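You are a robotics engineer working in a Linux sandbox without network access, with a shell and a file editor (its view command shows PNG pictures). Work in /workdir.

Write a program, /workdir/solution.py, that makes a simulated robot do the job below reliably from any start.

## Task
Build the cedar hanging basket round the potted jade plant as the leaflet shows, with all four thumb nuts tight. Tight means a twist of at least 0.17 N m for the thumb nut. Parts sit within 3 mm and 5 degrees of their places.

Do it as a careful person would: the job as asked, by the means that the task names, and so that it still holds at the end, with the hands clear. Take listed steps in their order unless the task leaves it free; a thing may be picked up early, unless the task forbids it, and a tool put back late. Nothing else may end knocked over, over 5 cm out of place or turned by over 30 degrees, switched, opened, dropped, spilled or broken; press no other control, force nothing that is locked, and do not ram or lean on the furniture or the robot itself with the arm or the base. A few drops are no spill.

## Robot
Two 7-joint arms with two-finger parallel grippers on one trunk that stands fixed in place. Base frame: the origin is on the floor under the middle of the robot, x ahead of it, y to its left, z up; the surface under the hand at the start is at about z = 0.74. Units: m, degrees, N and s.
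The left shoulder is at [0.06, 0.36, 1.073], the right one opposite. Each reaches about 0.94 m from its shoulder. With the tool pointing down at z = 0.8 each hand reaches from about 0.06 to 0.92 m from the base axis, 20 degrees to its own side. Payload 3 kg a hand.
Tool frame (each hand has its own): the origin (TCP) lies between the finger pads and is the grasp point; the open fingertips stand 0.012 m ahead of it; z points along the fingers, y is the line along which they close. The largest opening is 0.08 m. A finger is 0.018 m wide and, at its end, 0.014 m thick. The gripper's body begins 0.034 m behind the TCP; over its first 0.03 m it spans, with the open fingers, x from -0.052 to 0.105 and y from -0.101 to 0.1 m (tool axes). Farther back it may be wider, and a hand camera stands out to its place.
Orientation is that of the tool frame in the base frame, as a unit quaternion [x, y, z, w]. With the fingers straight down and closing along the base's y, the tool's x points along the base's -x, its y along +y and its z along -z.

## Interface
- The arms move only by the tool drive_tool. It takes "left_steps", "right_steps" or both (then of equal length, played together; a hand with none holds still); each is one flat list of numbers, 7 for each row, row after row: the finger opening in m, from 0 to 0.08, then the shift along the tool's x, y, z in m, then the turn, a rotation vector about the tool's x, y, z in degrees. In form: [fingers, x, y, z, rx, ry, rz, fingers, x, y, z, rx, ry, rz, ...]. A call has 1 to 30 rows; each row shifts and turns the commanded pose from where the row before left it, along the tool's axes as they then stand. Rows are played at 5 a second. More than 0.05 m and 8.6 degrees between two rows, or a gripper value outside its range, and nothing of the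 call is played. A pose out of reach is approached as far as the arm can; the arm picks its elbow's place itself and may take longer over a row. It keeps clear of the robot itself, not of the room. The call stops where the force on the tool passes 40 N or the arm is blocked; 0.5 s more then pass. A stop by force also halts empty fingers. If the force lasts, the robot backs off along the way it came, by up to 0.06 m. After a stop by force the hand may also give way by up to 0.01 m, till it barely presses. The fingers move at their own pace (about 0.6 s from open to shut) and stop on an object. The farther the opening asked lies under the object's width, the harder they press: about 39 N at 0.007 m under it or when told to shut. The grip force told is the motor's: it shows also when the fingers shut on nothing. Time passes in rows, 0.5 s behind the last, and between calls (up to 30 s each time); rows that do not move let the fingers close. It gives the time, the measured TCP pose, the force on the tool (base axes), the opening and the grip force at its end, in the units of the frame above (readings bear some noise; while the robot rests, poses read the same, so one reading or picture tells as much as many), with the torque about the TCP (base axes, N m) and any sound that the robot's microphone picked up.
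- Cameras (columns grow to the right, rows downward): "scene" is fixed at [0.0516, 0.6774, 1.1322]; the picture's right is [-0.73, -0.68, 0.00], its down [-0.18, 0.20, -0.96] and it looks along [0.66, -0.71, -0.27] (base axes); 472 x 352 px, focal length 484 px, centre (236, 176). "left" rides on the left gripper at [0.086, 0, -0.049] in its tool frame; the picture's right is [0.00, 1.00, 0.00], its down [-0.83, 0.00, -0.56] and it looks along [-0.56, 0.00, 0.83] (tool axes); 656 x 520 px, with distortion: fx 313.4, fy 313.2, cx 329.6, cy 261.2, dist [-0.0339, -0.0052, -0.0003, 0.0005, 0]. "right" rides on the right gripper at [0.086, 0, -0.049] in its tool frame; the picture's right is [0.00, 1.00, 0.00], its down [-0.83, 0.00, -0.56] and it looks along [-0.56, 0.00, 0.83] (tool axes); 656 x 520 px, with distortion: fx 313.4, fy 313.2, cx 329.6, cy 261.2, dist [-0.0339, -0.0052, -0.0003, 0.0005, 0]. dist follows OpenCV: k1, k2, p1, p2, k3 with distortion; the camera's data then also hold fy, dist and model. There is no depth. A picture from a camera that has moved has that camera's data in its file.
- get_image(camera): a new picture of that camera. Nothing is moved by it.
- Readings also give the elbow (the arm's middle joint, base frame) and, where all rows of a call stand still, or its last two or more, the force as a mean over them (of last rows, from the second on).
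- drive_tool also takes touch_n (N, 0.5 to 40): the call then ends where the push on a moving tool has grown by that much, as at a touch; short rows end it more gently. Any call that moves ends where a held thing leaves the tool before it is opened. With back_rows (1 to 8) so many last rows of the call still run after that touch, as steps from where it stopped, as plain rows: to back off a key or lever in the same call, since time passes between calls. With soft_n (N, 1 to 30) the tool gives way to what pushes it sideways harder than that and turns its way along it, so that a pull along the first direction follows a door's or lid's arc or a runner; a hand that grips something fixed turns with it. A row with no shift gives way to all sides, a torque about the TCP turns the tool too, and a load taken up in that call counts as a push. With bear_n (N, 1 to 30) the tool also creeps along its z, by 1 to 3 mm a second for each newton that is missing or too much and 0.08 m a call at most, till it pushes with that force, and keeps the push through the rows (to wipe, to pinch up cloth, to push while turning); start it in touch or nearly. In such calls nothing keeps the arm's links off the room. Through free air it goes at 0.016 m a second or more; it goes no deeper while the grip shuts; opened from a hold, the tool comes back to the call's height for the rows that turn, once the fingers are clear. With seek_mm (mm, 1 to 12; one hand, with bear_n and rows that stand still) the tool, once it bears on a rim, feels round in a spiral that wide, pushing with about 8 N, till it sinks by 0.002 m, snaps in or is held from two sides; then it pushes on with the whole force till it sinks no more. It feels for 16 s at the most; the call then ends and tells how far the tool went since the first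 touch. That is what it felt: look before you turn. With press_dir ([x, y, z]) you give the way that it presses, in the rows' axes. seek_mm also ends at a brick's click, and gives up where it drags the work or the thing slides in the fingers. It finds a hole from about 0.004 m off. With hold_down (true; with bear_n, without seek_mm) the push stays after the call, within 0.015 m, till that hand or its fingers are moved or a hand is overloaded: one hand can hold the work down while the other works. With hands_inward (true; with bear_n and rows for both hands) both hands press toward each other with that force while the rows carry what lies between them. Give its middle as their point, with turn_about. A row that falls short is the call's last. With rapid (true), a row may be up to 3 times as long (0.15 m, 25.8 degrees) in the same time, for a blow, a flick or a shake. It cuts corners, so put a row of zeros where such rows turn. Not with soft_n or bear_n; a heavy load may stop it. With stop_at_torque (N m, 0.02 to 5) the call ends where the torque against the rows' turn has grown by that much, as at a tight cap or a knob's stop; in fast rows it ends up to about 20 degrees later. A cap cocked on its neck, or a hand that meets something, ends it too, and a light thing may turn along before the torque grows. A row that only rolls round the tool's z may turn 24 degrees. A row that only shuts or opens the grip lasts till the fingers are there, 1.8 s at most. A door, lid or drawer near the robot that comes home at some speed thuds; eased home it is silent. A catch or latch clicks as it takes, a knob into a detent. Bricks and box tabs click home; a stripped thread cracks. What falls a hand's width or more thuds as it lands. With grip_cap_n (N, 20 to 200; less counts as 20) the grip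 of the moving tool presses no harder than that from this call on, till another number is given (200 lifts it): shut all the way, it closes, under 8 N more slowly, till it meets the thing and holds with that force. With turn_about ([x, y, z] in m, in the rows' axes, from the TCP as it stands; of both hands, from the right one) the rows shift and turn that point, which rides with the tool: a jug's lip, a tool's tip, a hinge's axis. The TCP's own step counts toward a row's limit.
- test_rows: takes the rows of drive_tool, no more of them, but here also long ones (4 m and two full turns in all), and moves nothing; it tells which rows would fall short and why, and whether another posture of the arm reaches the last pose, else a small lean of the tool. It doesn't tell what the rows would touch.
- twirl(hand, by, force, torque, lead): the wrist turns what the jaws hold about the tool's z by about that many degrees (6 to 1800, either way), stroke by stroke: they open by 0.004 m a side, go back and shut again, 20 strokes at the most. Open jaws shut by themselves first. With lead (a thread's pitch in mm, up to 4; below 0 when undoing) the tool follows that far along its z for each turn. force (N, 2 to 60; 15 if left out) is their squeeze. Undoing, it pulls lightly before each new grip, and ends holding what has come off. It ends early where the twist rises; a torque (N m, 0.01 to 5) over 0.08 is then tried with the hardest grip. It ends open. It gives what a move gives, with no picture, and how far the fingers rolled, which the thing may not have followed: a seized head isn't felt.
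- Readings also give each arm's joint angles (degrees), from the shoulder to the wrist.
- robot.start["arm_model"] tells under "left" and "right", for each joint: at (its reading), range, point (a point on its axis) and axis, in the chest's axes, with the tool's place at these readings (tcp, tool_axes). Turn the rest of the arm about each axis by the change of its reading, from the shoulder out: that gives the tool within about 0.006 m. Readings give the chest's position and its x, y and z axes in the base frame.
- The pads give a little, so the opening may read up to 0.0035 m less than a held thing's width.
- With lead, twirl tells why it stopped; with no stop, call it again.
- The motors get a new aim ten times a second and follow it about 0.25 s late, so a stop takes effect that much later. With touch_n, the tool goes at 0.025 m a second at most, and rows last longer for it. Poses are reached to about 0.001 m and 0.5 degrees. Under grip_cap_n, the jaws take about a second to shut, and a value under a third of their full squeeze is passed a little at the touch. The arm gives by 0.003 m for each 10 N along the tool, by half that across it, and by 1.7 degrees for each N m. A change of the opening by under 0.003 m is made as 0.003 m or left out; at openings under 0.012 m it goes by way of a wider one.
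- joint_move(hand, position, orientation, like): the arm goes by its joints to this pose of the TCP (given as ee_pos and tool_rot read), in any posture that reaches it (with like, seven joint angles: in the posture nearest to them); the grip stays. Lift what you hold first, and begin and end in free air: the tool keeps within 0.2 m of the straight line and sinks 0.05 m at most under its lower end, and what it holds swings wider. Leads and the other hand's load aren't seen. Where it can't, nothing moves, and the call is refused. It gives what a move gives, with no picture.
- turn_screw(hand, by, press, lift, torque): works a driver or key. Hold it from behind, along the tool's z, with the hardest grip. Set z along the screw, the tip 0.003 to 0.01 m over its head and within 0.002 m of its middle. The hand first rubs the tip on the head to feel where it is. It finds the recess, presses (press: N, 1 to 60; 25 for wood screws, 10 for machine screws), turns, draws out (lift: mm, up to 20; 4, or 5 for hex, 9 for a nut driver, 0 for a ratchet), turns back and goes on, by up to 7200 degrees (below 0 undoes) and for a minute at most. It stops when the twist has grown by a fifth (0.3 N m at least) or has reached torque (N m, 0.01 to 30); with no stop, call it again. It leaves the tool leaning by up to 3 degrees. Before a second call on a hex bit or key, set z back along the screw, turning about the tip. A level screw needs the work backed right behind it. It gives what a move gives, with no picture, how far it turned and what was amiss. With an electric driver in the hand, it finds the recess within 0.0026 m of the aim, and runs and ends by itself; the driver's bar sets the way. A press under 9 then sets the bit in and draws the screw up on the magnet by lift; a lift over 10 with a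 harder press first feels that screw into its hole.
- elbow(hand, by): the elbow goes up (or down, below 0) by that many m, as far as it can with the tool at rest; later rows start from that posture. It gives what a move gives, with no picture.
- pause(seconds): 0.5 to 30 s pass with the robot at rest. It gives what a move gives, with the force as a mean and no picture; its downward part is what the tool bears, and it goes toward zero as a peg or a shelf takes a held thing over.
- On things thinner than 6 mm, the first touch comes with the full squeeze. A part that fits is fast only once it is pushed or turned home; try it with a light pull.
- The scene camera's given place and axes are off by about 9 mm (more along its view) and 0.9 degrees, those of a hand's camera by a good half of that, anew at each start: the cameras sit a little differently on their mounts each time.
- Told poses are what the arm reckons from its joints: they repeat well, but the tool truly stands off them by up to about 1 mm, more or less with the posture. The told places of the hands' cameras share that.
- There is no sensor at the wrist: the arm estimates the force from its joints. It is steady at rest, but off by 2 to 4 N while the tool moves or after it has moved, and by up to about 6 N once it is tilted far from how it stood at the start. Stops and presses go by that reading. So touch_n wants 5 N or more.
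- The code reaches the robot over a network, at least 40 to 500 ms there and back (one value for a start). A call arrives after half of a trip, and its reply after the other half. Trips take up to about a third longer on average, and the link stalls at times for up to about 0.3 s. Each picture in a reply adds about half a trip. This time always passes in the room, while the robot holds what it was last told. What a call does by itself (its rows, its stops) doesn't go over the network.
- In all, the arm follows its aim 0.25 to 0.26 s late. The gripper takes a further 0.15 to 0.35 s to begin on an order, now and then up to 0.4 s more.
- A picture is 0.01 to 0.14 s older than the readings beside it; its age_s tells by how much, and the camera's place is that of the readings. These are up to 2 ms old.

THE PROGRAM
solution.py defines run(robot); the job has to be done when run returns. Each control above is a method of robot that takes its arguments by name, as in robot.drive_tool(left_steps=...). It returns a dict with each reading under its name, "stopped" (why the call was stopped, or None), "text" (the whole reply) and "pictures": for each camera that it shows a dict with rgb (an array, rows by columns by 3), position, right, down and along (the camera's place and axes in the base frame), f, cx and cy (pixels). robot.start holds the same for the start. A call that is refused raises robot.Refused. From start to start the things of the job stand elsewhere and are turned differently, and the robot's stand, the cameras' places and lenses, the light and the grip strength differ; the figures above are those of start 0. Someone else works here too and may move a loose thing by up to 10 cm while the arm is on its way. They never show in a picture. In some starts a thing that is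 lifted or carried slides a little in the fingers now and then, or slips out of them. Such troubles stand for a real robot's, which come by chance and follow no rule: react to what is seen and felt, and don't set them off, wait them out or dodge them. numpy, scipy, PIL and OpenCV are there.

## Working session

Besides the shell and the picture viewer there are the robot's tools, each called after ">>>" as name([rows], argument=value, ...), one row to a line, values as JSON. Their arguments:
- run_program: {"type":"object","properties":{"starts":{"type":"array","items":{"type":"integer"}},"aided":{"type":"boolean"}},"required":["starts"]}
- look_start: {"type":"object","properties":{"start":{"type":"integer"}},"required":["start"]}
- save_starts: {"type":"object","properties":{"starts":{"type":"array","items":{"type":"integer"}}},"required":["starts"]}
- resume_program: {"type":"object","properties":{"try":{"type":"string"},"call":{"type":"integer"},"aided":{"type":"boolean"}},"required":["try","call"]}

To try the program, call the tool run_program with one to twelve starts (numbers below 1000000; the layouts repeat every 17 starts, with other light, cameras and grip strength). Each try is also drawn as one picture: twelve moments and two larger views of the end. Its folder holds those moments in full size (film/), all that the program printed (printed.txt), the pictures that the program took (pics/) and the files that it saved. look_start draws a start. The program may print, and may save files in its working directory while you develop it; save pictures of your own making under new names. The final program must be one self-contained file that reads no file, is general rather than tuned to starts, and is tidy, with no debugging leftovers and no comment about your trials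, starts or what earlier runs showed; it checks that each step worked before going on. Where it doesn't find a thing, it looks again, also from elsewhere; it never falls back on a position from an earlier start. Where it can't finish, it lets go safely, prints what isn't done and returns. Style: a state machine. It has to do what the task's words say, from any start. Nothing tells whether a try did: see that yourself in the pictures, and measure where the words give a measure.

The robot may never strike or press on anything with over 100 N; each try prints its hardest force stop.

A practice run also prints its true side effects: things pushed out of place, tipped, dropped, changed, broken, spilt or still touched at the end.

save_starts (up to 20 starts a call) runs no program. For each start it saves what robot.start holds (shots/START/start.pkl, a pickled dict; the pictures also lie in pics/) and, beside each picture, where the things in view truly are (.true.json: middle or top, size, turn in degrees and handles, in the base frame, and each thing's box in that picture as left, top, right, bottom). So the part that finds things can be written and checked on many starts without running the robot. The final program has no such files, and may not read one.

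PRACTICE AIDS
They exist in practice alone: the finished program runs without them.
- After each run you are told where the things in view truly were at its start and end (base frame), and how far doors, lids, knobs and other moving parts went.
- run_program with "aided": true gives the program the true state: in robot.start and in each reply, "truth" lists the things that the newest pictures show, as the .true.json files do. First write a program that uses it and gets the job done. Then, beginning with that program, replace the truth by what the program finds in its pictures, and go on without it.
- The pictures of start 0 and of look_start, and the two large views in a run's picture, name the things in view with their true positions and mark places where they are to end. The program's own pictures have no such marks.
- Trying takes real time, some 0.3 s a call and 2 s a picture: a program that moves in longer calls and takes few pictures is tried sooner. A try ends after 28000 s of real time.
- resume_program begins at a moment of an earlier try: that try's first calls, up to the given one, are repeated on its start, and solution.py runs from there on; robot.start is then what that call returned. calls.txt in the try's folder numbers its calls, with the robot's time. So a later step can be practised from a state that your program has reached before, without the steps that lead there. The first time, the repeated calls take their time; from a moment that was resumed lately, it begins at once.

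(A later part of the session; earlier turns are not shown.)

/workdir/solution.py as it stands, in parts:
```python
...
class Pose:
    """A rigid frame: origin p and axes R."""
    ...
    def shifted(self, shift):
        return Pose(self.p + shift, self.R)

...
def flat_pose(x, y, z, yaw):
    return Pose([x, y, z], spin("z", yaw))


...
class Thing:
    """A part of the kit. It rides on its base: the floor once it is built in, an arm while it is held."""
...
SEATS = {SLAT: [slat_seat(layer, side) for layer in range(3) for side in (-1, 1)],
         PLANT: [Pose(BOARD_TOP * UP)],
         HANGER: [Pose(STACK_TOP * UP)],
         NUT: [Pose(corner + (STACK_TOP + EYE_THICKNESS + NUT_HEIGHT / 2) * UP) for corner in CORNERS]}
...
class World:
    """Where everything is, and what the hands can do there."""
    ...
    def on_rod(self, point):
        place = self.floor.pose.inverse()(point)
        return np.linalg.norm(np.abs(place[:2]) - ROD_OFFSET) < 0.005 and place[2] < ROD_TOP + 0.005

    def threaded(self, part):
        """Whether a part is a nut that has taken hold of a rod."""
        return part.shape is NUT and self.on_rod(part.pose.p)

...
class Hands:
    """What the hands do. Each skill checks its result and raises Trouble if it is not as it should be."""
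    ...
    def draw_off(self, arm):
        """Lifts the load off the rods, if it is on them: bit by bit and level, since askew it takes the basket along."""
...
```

```bash
cd /workdir; cat src/[0-9]*.py > solution.py; for s in 8009 8011; do echo == $s; grep -A62 "TROUBLE FORCED" runs/054_start$s/log.txt | awk '!($2=="look")' | grep -v -E "held .*by \[[^]]* (1[0-9]|[4-9])\.[0-9]\] " | sed 's/  */ /g' | cut -c1-150 | head -34; done; awk 'length>130' solution.py | wc -l; diff /tmp/final.py solution.py
```

```text
== 8009
 203.4 TROUBLE FORCED jam | slats:2581 build:2577 build_in:2300 <genexpr>:2300 _lower1:2758
 203.4 STATE recover call 115
 204.4 . 116 l [ 0.4508 -0.1423 0.8404] yaw -85.2 tilt 7.2 F [-0.3 -1.7 1.9] Tz 0.03 w 0.0192 g39 q [ 46 36 8 102 -11 49 -25] el 0.02 
 204.4 fit slat held 0.96/24 by [0.1 0.1 0.7] [ 0.9 0.1 -0. ] ERR [0.3 0.3 1.4] yaw -0.2 tilt 7.9/6
 204.4 fit slat held 1.00/24 by [-0.4 0.1 3. ] [ 4.1 0.4 -0.3] ERR [-0.2 0.2 -4.3] yaw -0.5 tilt 4.7/6
 204.4 fit slat held 0.89/28 by [-1.2 0.4 4. ] [ 8. 1.6 -0.7] ERR [ -0.9 0.6 -11.2] yaw -0.8 tilt 1.0/6
 207.6 . 118 l [ 0.4514 -0.1427 0.8573] yaw -85.2 tilt 15.2 F [1.3 0.7 0.4] Tz -0.15 w 0.0192 g39 q [ 48 38 7 94 -14 62 -23] el 0.02 
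 207.6 fit slat held 1.00/30 by [ 0. -0. 0.] [ 0.1 -0. 0.1] ERR [0.9 0.4 1.7] yaw -0.1 tilt 0.3/2
 207.6 fit slat held 1.00/31 by [-0.4 0.6 3. ] [ 3. 0.4 -0.2] ERR [ 0.5 1.1 -3.3] yaw -0.3 tilt 3.2/2
 207.6 fit floor [39] 0.88/224 by [0.3 0.5 0.4] [ 0. 0. -0.2] ERR [-0.1 1.1 -0.1] yaw -0.3 tilt 0.0/0
 207.6 fit floor [39] 0.88/224 by [-0. 0. 0.] [ 0. 0. -0.] ERR [-0.1 1.2 -0. ] yaw -0.3 tilt 0.0/0
 209.6 . 120 l [ 0.4516 -0.143 0.8621] yaw -85.2 tilt 15.2 F [1.1 1.2 0.6] Tz -0.10 w 0.0192 g40 q [ 48 37 7 94 -14 62 -23] el 0.02 
 209.6 fit slat held 1.00/31 by [ 0. -0. 0.] [ 0. -0.1 0. ] ERR [0.2 0.1 1.6] yaw -0.1 tilt 0.4/2
 209.6 fit slat held 1.00/32 by [-0.5 0.6 3.1] [ 3. 0.3 -0.3] ERR [-0.3 0.7 -3.4] yaw -0.3 tilt 3.2/2
 209.6 fit floor [40] 0.88/224 by [ 0.2 -0.4 -0.2] [ 0. 0. -0.] ERR [ 0. 0.8 -0.2] yaw -0.3 tilt 0.0/0
 209.6 fit floor [40] 0.88/224 by [-0. -0. -0.] [0. 0. 0.] ERR [ 0. 0.8 -0.2] yaw -0.3 tilt 0.0/0
 211.5 . 122 l [ 0.4511 -0.1431 0.8671] yaw -85.3 tilt 14.9 F [0.7 0.7 0.5] Tz 0.04 w 0.0192 g40 q [ 48 37 7 94 -13 63 -24] el 0.02 
 211.5 fit slat held 1.00/31 by [0. 0. 0.2] [-0.1 -0. 0. ] ERR [0.7 0. 1.8] yaw -0.1 tilt 0.2/2
 211.5 fit slat held 1.00/32 by [-0.5 0.6 3.4] [ 2.7 0.4 -0.3] ERR [ 0.1 0.6 -3.1] yaw -0.4 tilt 2.7/2
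 211.5 fit floor [41] 0.88/225 by [-0.1 0.1 0. ] [ 0. 0. -0.] ERR [-0.1 0.9 -0.2] yaw -0.3 tilt 0.0/0
 211.5 fit floor [41] 0.88/225 by [-0. 0. -0.] [ 0. 0. -0.] ERR [-0.1 0.9 -0.2] yaw -0.3 tilt 0.0/0
 211.5 PUT_AWAY 
 213.7 . 124 l [ 0.451 -0.1427 0.8876] yaw -85.3 tilt 14.9 F [1. 0.8 0.4] Tz 0.02 w 0.0192 g40 q [ 48 35 7 94 -13 65 -24] el 0.02 
 216.2 . 125 l [ 0.3895 -0.266 0.8795] yaw -85.3 tilt 14.9 F [0.5 0. 0.2] Tz -0.13 w 0.0192 g40 q [ 57 50 10 68 -13 76 -16] el 0.02 
 217.9 . 126 l [ 0.3898 -0.2661 0.7737] yaw -85.3 tilt 14.9 F [0.7 0.3 0.3] Tz -0.06 w 0.0192 g40 q [ 58 61 9 66 -14 68 -15] el 0.02 
 217.9 fit slat held 1.00/41 by [-0.3 0.2 -1.9] [ 1.1 0. -0.2] ERR [0. 0.2 0.4] yaw -0.3 tilt 1.0/2
 219.5 . 128 l [ 0.3896 -0.2662 0.7613] yaw -84.6 tilt 14.1 F [1.1 0. 1.1] Tz -0.08 w 0.0192 g40 q [ 58 61 9 67 -14 66 -14] el 0.02 
 221.4 . 129 l [ 0.3904 -0.2669 0.7563] yaw -84.9 tilt 13.4 F [1.1 0.5 2.3] Tz -0.09 w 0.0192 g40 q [ 58 62 9 68 -14 65 -15] el 0.02 STOP stopped in r
 223.4 . 130 l [ 0.3904 -0.267 0.7767] yaw -84.9 tilt 13.4 F [1.6 0.1 0.1] Tz 0.01 w 0.0314 g0 q [ 57 59 9 69 -14 66 -15] el 0.02 
 225.0 . 131 l [ 0.3903 -0.2668 0.8163] yaw -84.9 tilt 13.4 F [0.6 0.7 0.9] Tz -0.02 w 0.0314 g0 q [ 57 55 9 70 -14 68 -15] el 0.02 
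 225.0 fit slat [43] 1.00/96 by [0.1 0.1 0. ] [0. 0. 0.2] ERR [ 0.8 0.3 -0.8] yaw 0.1 tilt 0.0/0
 225.0 STATE survey call 132
 229.3 . 133 l [0.4616 0.133 1.0359] yaw -7.0 tilt 23.8 F [3. 0.5 0.5] Tz -0.05 w 0.08 g0 q [ 31 1 -5 120 8 81 16] el -0.00 
 230.6 . 134 l [0.4688 0.1692 1.0506] yaw 0.1 tilt 25.0 F [ 0.7 -0.1 0.6] Tz -0.15 w 0.08 g0 q [ 29 -1 -7 120 8 84 19] el 0.00 
== 8011
 234.0 TROUBLE FORCED jam | slats:2581 build:2577 build_in:2300 <genexpr>:2300 _lower1:2758
 234.0 STATE recover call 131
 235.1 . 132 r [ 0.4915 -0.1291 0.8435] yaw 95.1 tilt 21.9 F [-0.4 -2.1 1.8] Tz 0.17 w 0.0196 g28 q [ 36 18 -3 131 -27 45 -41] el 0.00 
 235.1 fit slat held 0.89/28 by [-0. 0. -0.3] [ 0.6 -0. -0. ] ERR [ 0.2 -0.3 -1.5] yaw -0.1 tilt 6.9/6
 235.1 fit slat held 0.81/31 by [-0.6 -1.1 3.8] [-2.3 0.2 0.3] ERR [-0.4 -1.4 -5.4] yaw 0.4 tilt 9.7/6
 238.2 . 134 r [ 0.4917 -0.1296 0.8583] yaw 95.2 tilt 15.0 F [0.5 1.1 0.3] Tz -0.01 w 0.0196 g28 q [ 32 14 -1 134 -20 40 -48] el 0.00 
 238.2 fit slat held 0.85/27 by [-0. -0. 0.1] [ 0.1 -0. 0. ] ERR [ 0.3 0.1 -1.2] yaw 0.1 tilt 0.3/1
 238.2 fit slat held 0.74/31 by [-0.7 -0.7 3.6] [-3.1 0.3 0.5] ERR [-0.4 -0.6 -5.7] yaw 0.5 tilt 3.0/1
 238.2 fit floor [44] 0.84/209 by [-0.5 1.1 -0. ] [0. 0. 0.1] ERR [0.1 0. 0.8] yaw -0.0 tilt 0.0/0
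 238.2 fit floor [44] 0.84/209 by [-0. -0. 0.] [0. 0. 0.] ERR [0.1 0. 0.8] yaw -0.0 tilt 0.0/0
 240.4 . 136 r [ 0.4916 -0.1297 0.8634] yaw 95.2 tilt 15.0 F [-0.3 1. 0.4] Tz -0.05 w 0.0196 g28 q [ 32 14 -1 134 -20 41 -48] el 0.00 
 240.4 fit slat held 0.85/27 by [0. 0. 0.] [-0. -0.1 -0. ] ERR [ 0.2 0. -1.1] yaw 0.1 tilt 0.3/1
 240.4 fit slat held 0.74/31 by [-0.7 -0.7 3.5] [-3.2 0.2 0.4] ERR [-0.5 -0.7 -5.6] yaw 0.5 tilt 2.9/1
 240.4 fit floor [45] 0.85/212 by [0. 0. 0.1] [ 0. 0. -0.] ERR [0.1 0. 0.9] yaw -0.0 tilt 0.0/0
 240.4 fit floor [45] 0.85/212 by [-0. -0. 0.] [0. 0. 0.] ERR [0.1 0. 0.9] yaw -0.0 tilt 0.0/0
 242.5 . 138 r [ 0.4917 -0.1295 0.8688] yaw 95.1 tilt 15.4 F [0.5 0.3 0.7] Tz -0.03 w 0.0196 g28 q [ 32 13 -1 134 -20 42 -48] el 0.00 
 242.5 fit slat held 1.00/26 by [ 0. -0. 0.5] [ 0.5 0. -0. ] ERR [ 0.3 0.1 -0.3] yaw 0.0 tilt 0.3/1
 242.5 fit slat held 0.87/30 by [-0.7 -0.7 4. ] [-2.8 0.3 0.4] ERR [-0.4 -0.6 -4.8] yaw 0.5 tilt 3.0/1
 242.5 fit floor [46] 0.86/217 by [ 0. 0.1 -0.1] [ 0. 0. -0.] ERR [0.2 0.1 0.8] yaw -0.0 tilt 0.0/0
 242.5 fit floor [46] 0.85/217 by [-0. -0. 0.] [0. 0. 0.] ERR [0.1 0.1 0.8] yaw -0.0 tilt 0.0/0
 244.7 . 140 r [ 0.4917 -0.1294 0.8745] yaw 95.7 tilt 15.7 F [-0.7 0.9 -0.2] Tz 0.03 w 0.0196 g28 q [ 32 12 -1 134 -20 43 -48] el 0.00 
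 244.7 fit slat held 1.00/26 by [0. 0.1 0. ] [-0.1 -0. -0. ] ERR [ 0.3 0.3 -0.6] yaw 0.4 tilt 0.2/1
 244.7 fit slat held 0.84/31 by [-0.6 -0.6 3.7] [-3.2 0.2 0.4] ERR [-0.4 -0.4 -4.8] yaw 0.9 tilt 3.2/1
 244.7 fit floor [47] 0.88/224 by [ 0. 0. -0.1] [0. 0. 0.] ERR [0.2 0.1 0.7] yaw 0.0 tilt 0.0/0
 244.7 fit floor [47] 0.88/224 by [ 0. -0. 0.] [ 0. 0. -0.] ERR [0.2 0.1 0.7] yaw 0.0 tilt 0.0/0
 244.7 PUT_AWAY 
 247.0 . 142 r [ 0.492 -0.1296 0.8941] yaw 95.7 tilt 15.7 F [ 0. 0.4 -0.1] Tz 0.07 w 0.0196 g28 q [ 32 10 0 133 -19 46 -50] el 0.00 
 249.1 . 143 r [ 0.4211 -0.1236 0.8663] yaw 95.7 tilt 15.7 F [-0.1 -1. 1. ] Tz 0.03 w 0.0196 g28 q [ 34 6 2 144 -21 40 -42] el -0.00 
 250.9 . 144 r [ 0.4203 -0.1235 0.7772] yaw 95.6 tilt 15.3 F [1. 1.2 0.7] Tz -0.01 w 0.0196 g27 q [ 38 21 -3 142 -27 27 -35] el 0.01 
 250.9 fit slat held 0.97/34 by [-0. 0. -0.3] [-0.3 -0.1 0. ] ERR [-0. 0.2 -1.2] yaw 0.4 tilt 0.4/1
 252.7 . 146 r [ 0.42 -0.1235 0.7627] yaw 95.7 tilt 15.2 F [0.4 0.2 0.5] Tz -0.04 w 0.0196 g28 q [ 38 23 -3 142 -28 26 -35] el 0.01 
 254.3 . 147 r [ 0.4206 -0.1239 0.7568] yaw 95.5 tilt 15.6 F [-1.8 1.2 3.3] Tz 0.09 w 0.0196 g28 q [ 38 24 -4 141 -28 26 -34] el 0.01 
 256.3 . 148 r [ 0.4201 -0.1242 0.7763] yaw 95.5 tilt 15.6 F [-0.3 0. 1.7] Tz -0.08 w 0.0314 g0 q [ 38 21 -3 142 -27 28 -35] el 0.00 
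 258.0 . 149 r [ 0.4201 -0.1239 0.8163] yaw 95.5 tilt 15.6 F [0.1 0.3 0.8] Tz -0.01 w 0.0314 g0 q [ 37 14 -1 144 -24 33 -38] el 0.00 
0
1579a1580,1583
>     def on_rod(self, point):
>         place = self.floor.pose.inverse()(point)
>         return np.linalg.norm(np.abs(place[:2]) - ROD_OFFSET) < 0.005 and place[2] < ROD_TOP + 0.005
> 
1582,1583c1586
<         place = self.floor.pose.inverse()(part.pose.p)
<         return part.shape is NUT and np.linalg.norm(np.abs(place[:2]) - ROD_OFFSET) < 0.005 and place[2] < ROD_TOP + 0.005
---
>         return part.shape is NUT and self.on_rod(part.pose.p)
2425a2429
>                 self.draw_off(arm)
2429a2434,2448
> 
>     def draw_off(self, arm):
>         """Lifts the load off the rods, if it is on them: bit by bit and level, since askew it takes the basket along."""
>         load, world, leads = arm.load, self.world, LEADS[arm.load.shape][0]
>         for _ in range(20):
>             if not any(map(world.on_rod, load.pose(leads))):
>                 return
>             height = load.pose(leads)[:, 2].max() - leads[0, 2] + 0.005
>             arm.go(self.tool_for(arm, flat_pose(*load.pose.p[:2], height, load.pose.yaw)), step=0.002, turn=1.5)
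>             view = arm.look()
>             self.measure_load(arm, view)
>             self.locate(world.floor, [view], KNOWN)
>             if world.floor.pose.p[2] > world.level + 0.005:
>                 break
>         raise Trouble("the %s is jammed on the rods" % load.shape.name)
```

```bash
cd /workdir; cat src/[0-9]*.py | cmp - solution.py && echo "solution.py = tidy sources"; grep -c -E "FORCED|truth|log\.txt|test ends" solution.py; python3 - <<'E'
import runpy, types, numpy as np, cv2, glob
m = types.SimpleNamespace(**runpy.run_path('solution.py'))
# draw_off with a stand-in arm: on the rods it ends above the tips, off the rods it does nothing
for shape in (m.SLAT, m.HANGER, m.NUT, m.PLANT):
    for on in (True, False):
        floor = m.Thing(m.FLOOR, m.flat_pose(0.55, -0.1, 0.74, 30))
        world = types.SimpleNamespace(floor=floor, level=0.74)
        world.on_rod = lambda p: m.World.on_rod(world, p)
        pose = floor.pose @ m.SEATS[shape][0]
        load = types.SimpleNamespace(shape=shape, pose=pose if on else pose.shifted(np.array([0.3, 0, 0])), place=m.Pose(np.zeros(3)))
        moves = []
        def go(p, **k): moves.append(p); load.pose = p
        arm = types.SimpleNamespace(load=load, go=go, look=lambda: None)
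        hands = m.Hands(world); hands.measure_load = hands.locate = lambda *a: None
        hands.draw_off(arm)
        print(shape.name, on, len(moves), round(load.pose.p[2] - 0.74, 3), m.World.threaded(world, load))
ims = []
for s in range(8003, 8013):
    im = cv2.imread('runs/053_start%d/film.png' % s); im = cv2.resize(im[600:, :640], (480, 300))
    cv2.putText(im, str(s), (5, 25), 0, 0.8, (0, 255, 255), 2); ims.append(im)
ims += [ims[0] * 0] * 2
cv2.imwrite('/tmp/ends.png', np.vstack([np.hstack(ims[i:i + 4]) for i in (0, 4, 8)]))
E
```

```text
solution.py = tidy sources
0
slat True 16 0.122 False
slat False 0 0.042 False
hanger True 5 0.117 False
hanger False 0 0.092 False
nut True 4 0.123 False
nut False 0 0.103 False
plant True 0 0.012 False
plant False 0 0.012 False
```

View /tmp/ends.png

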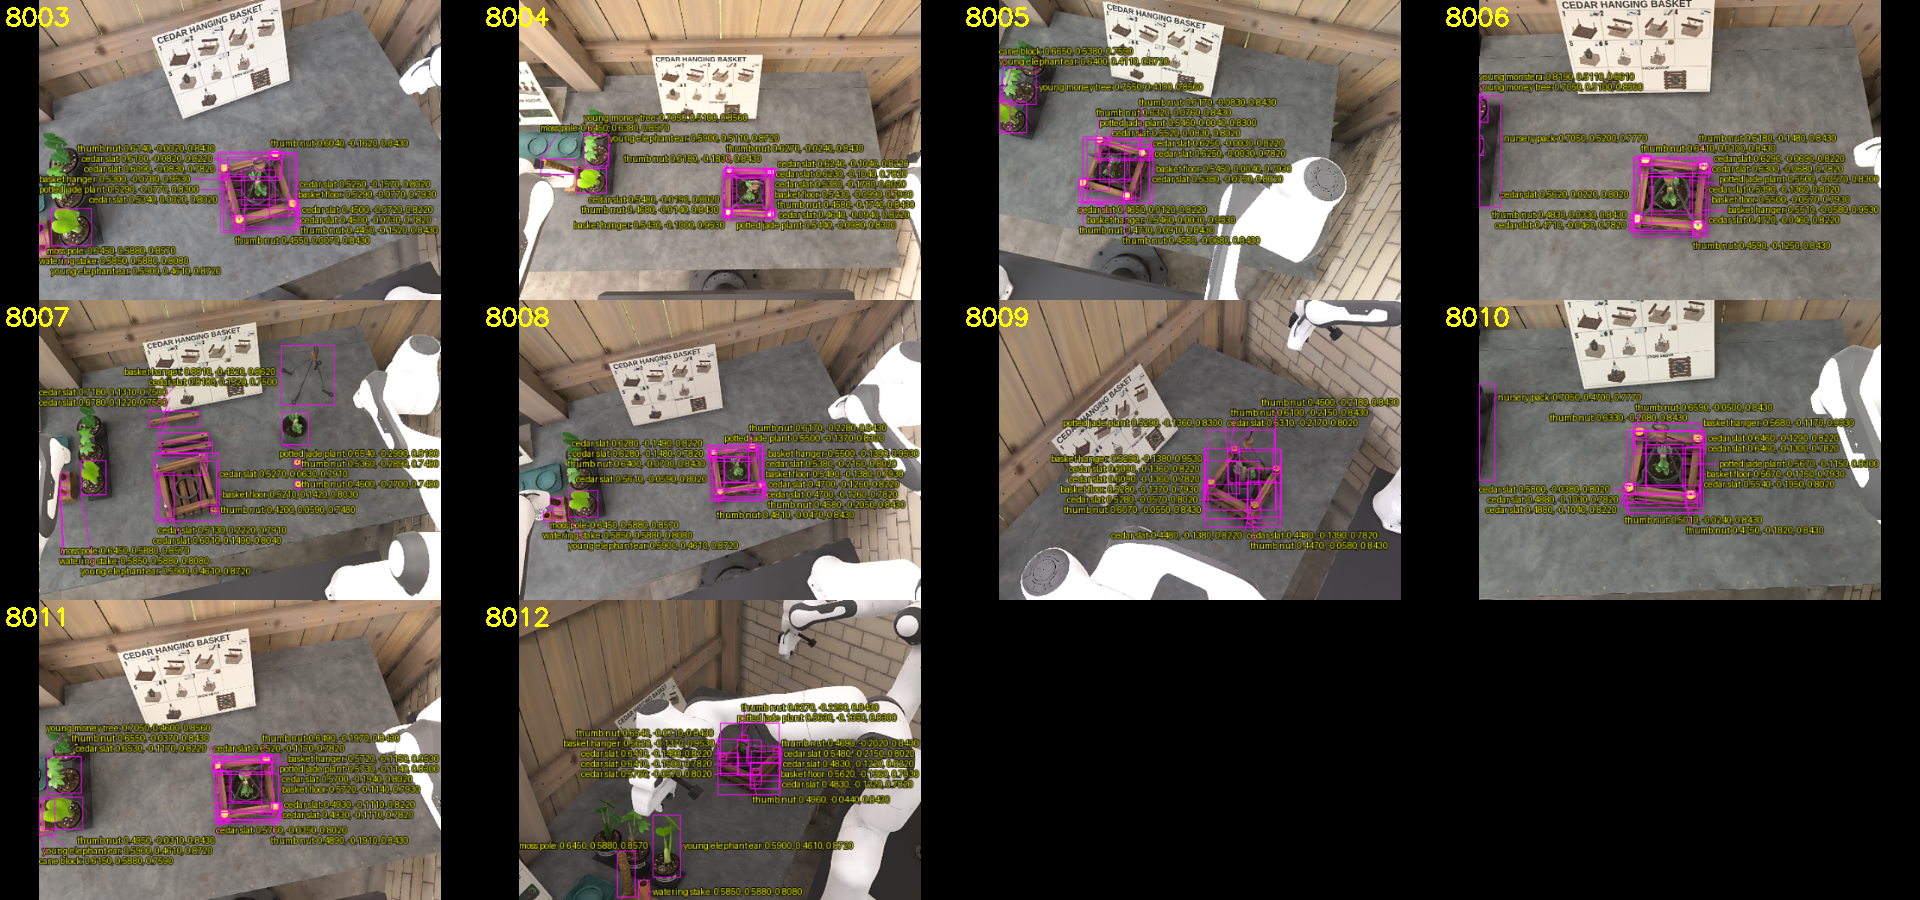

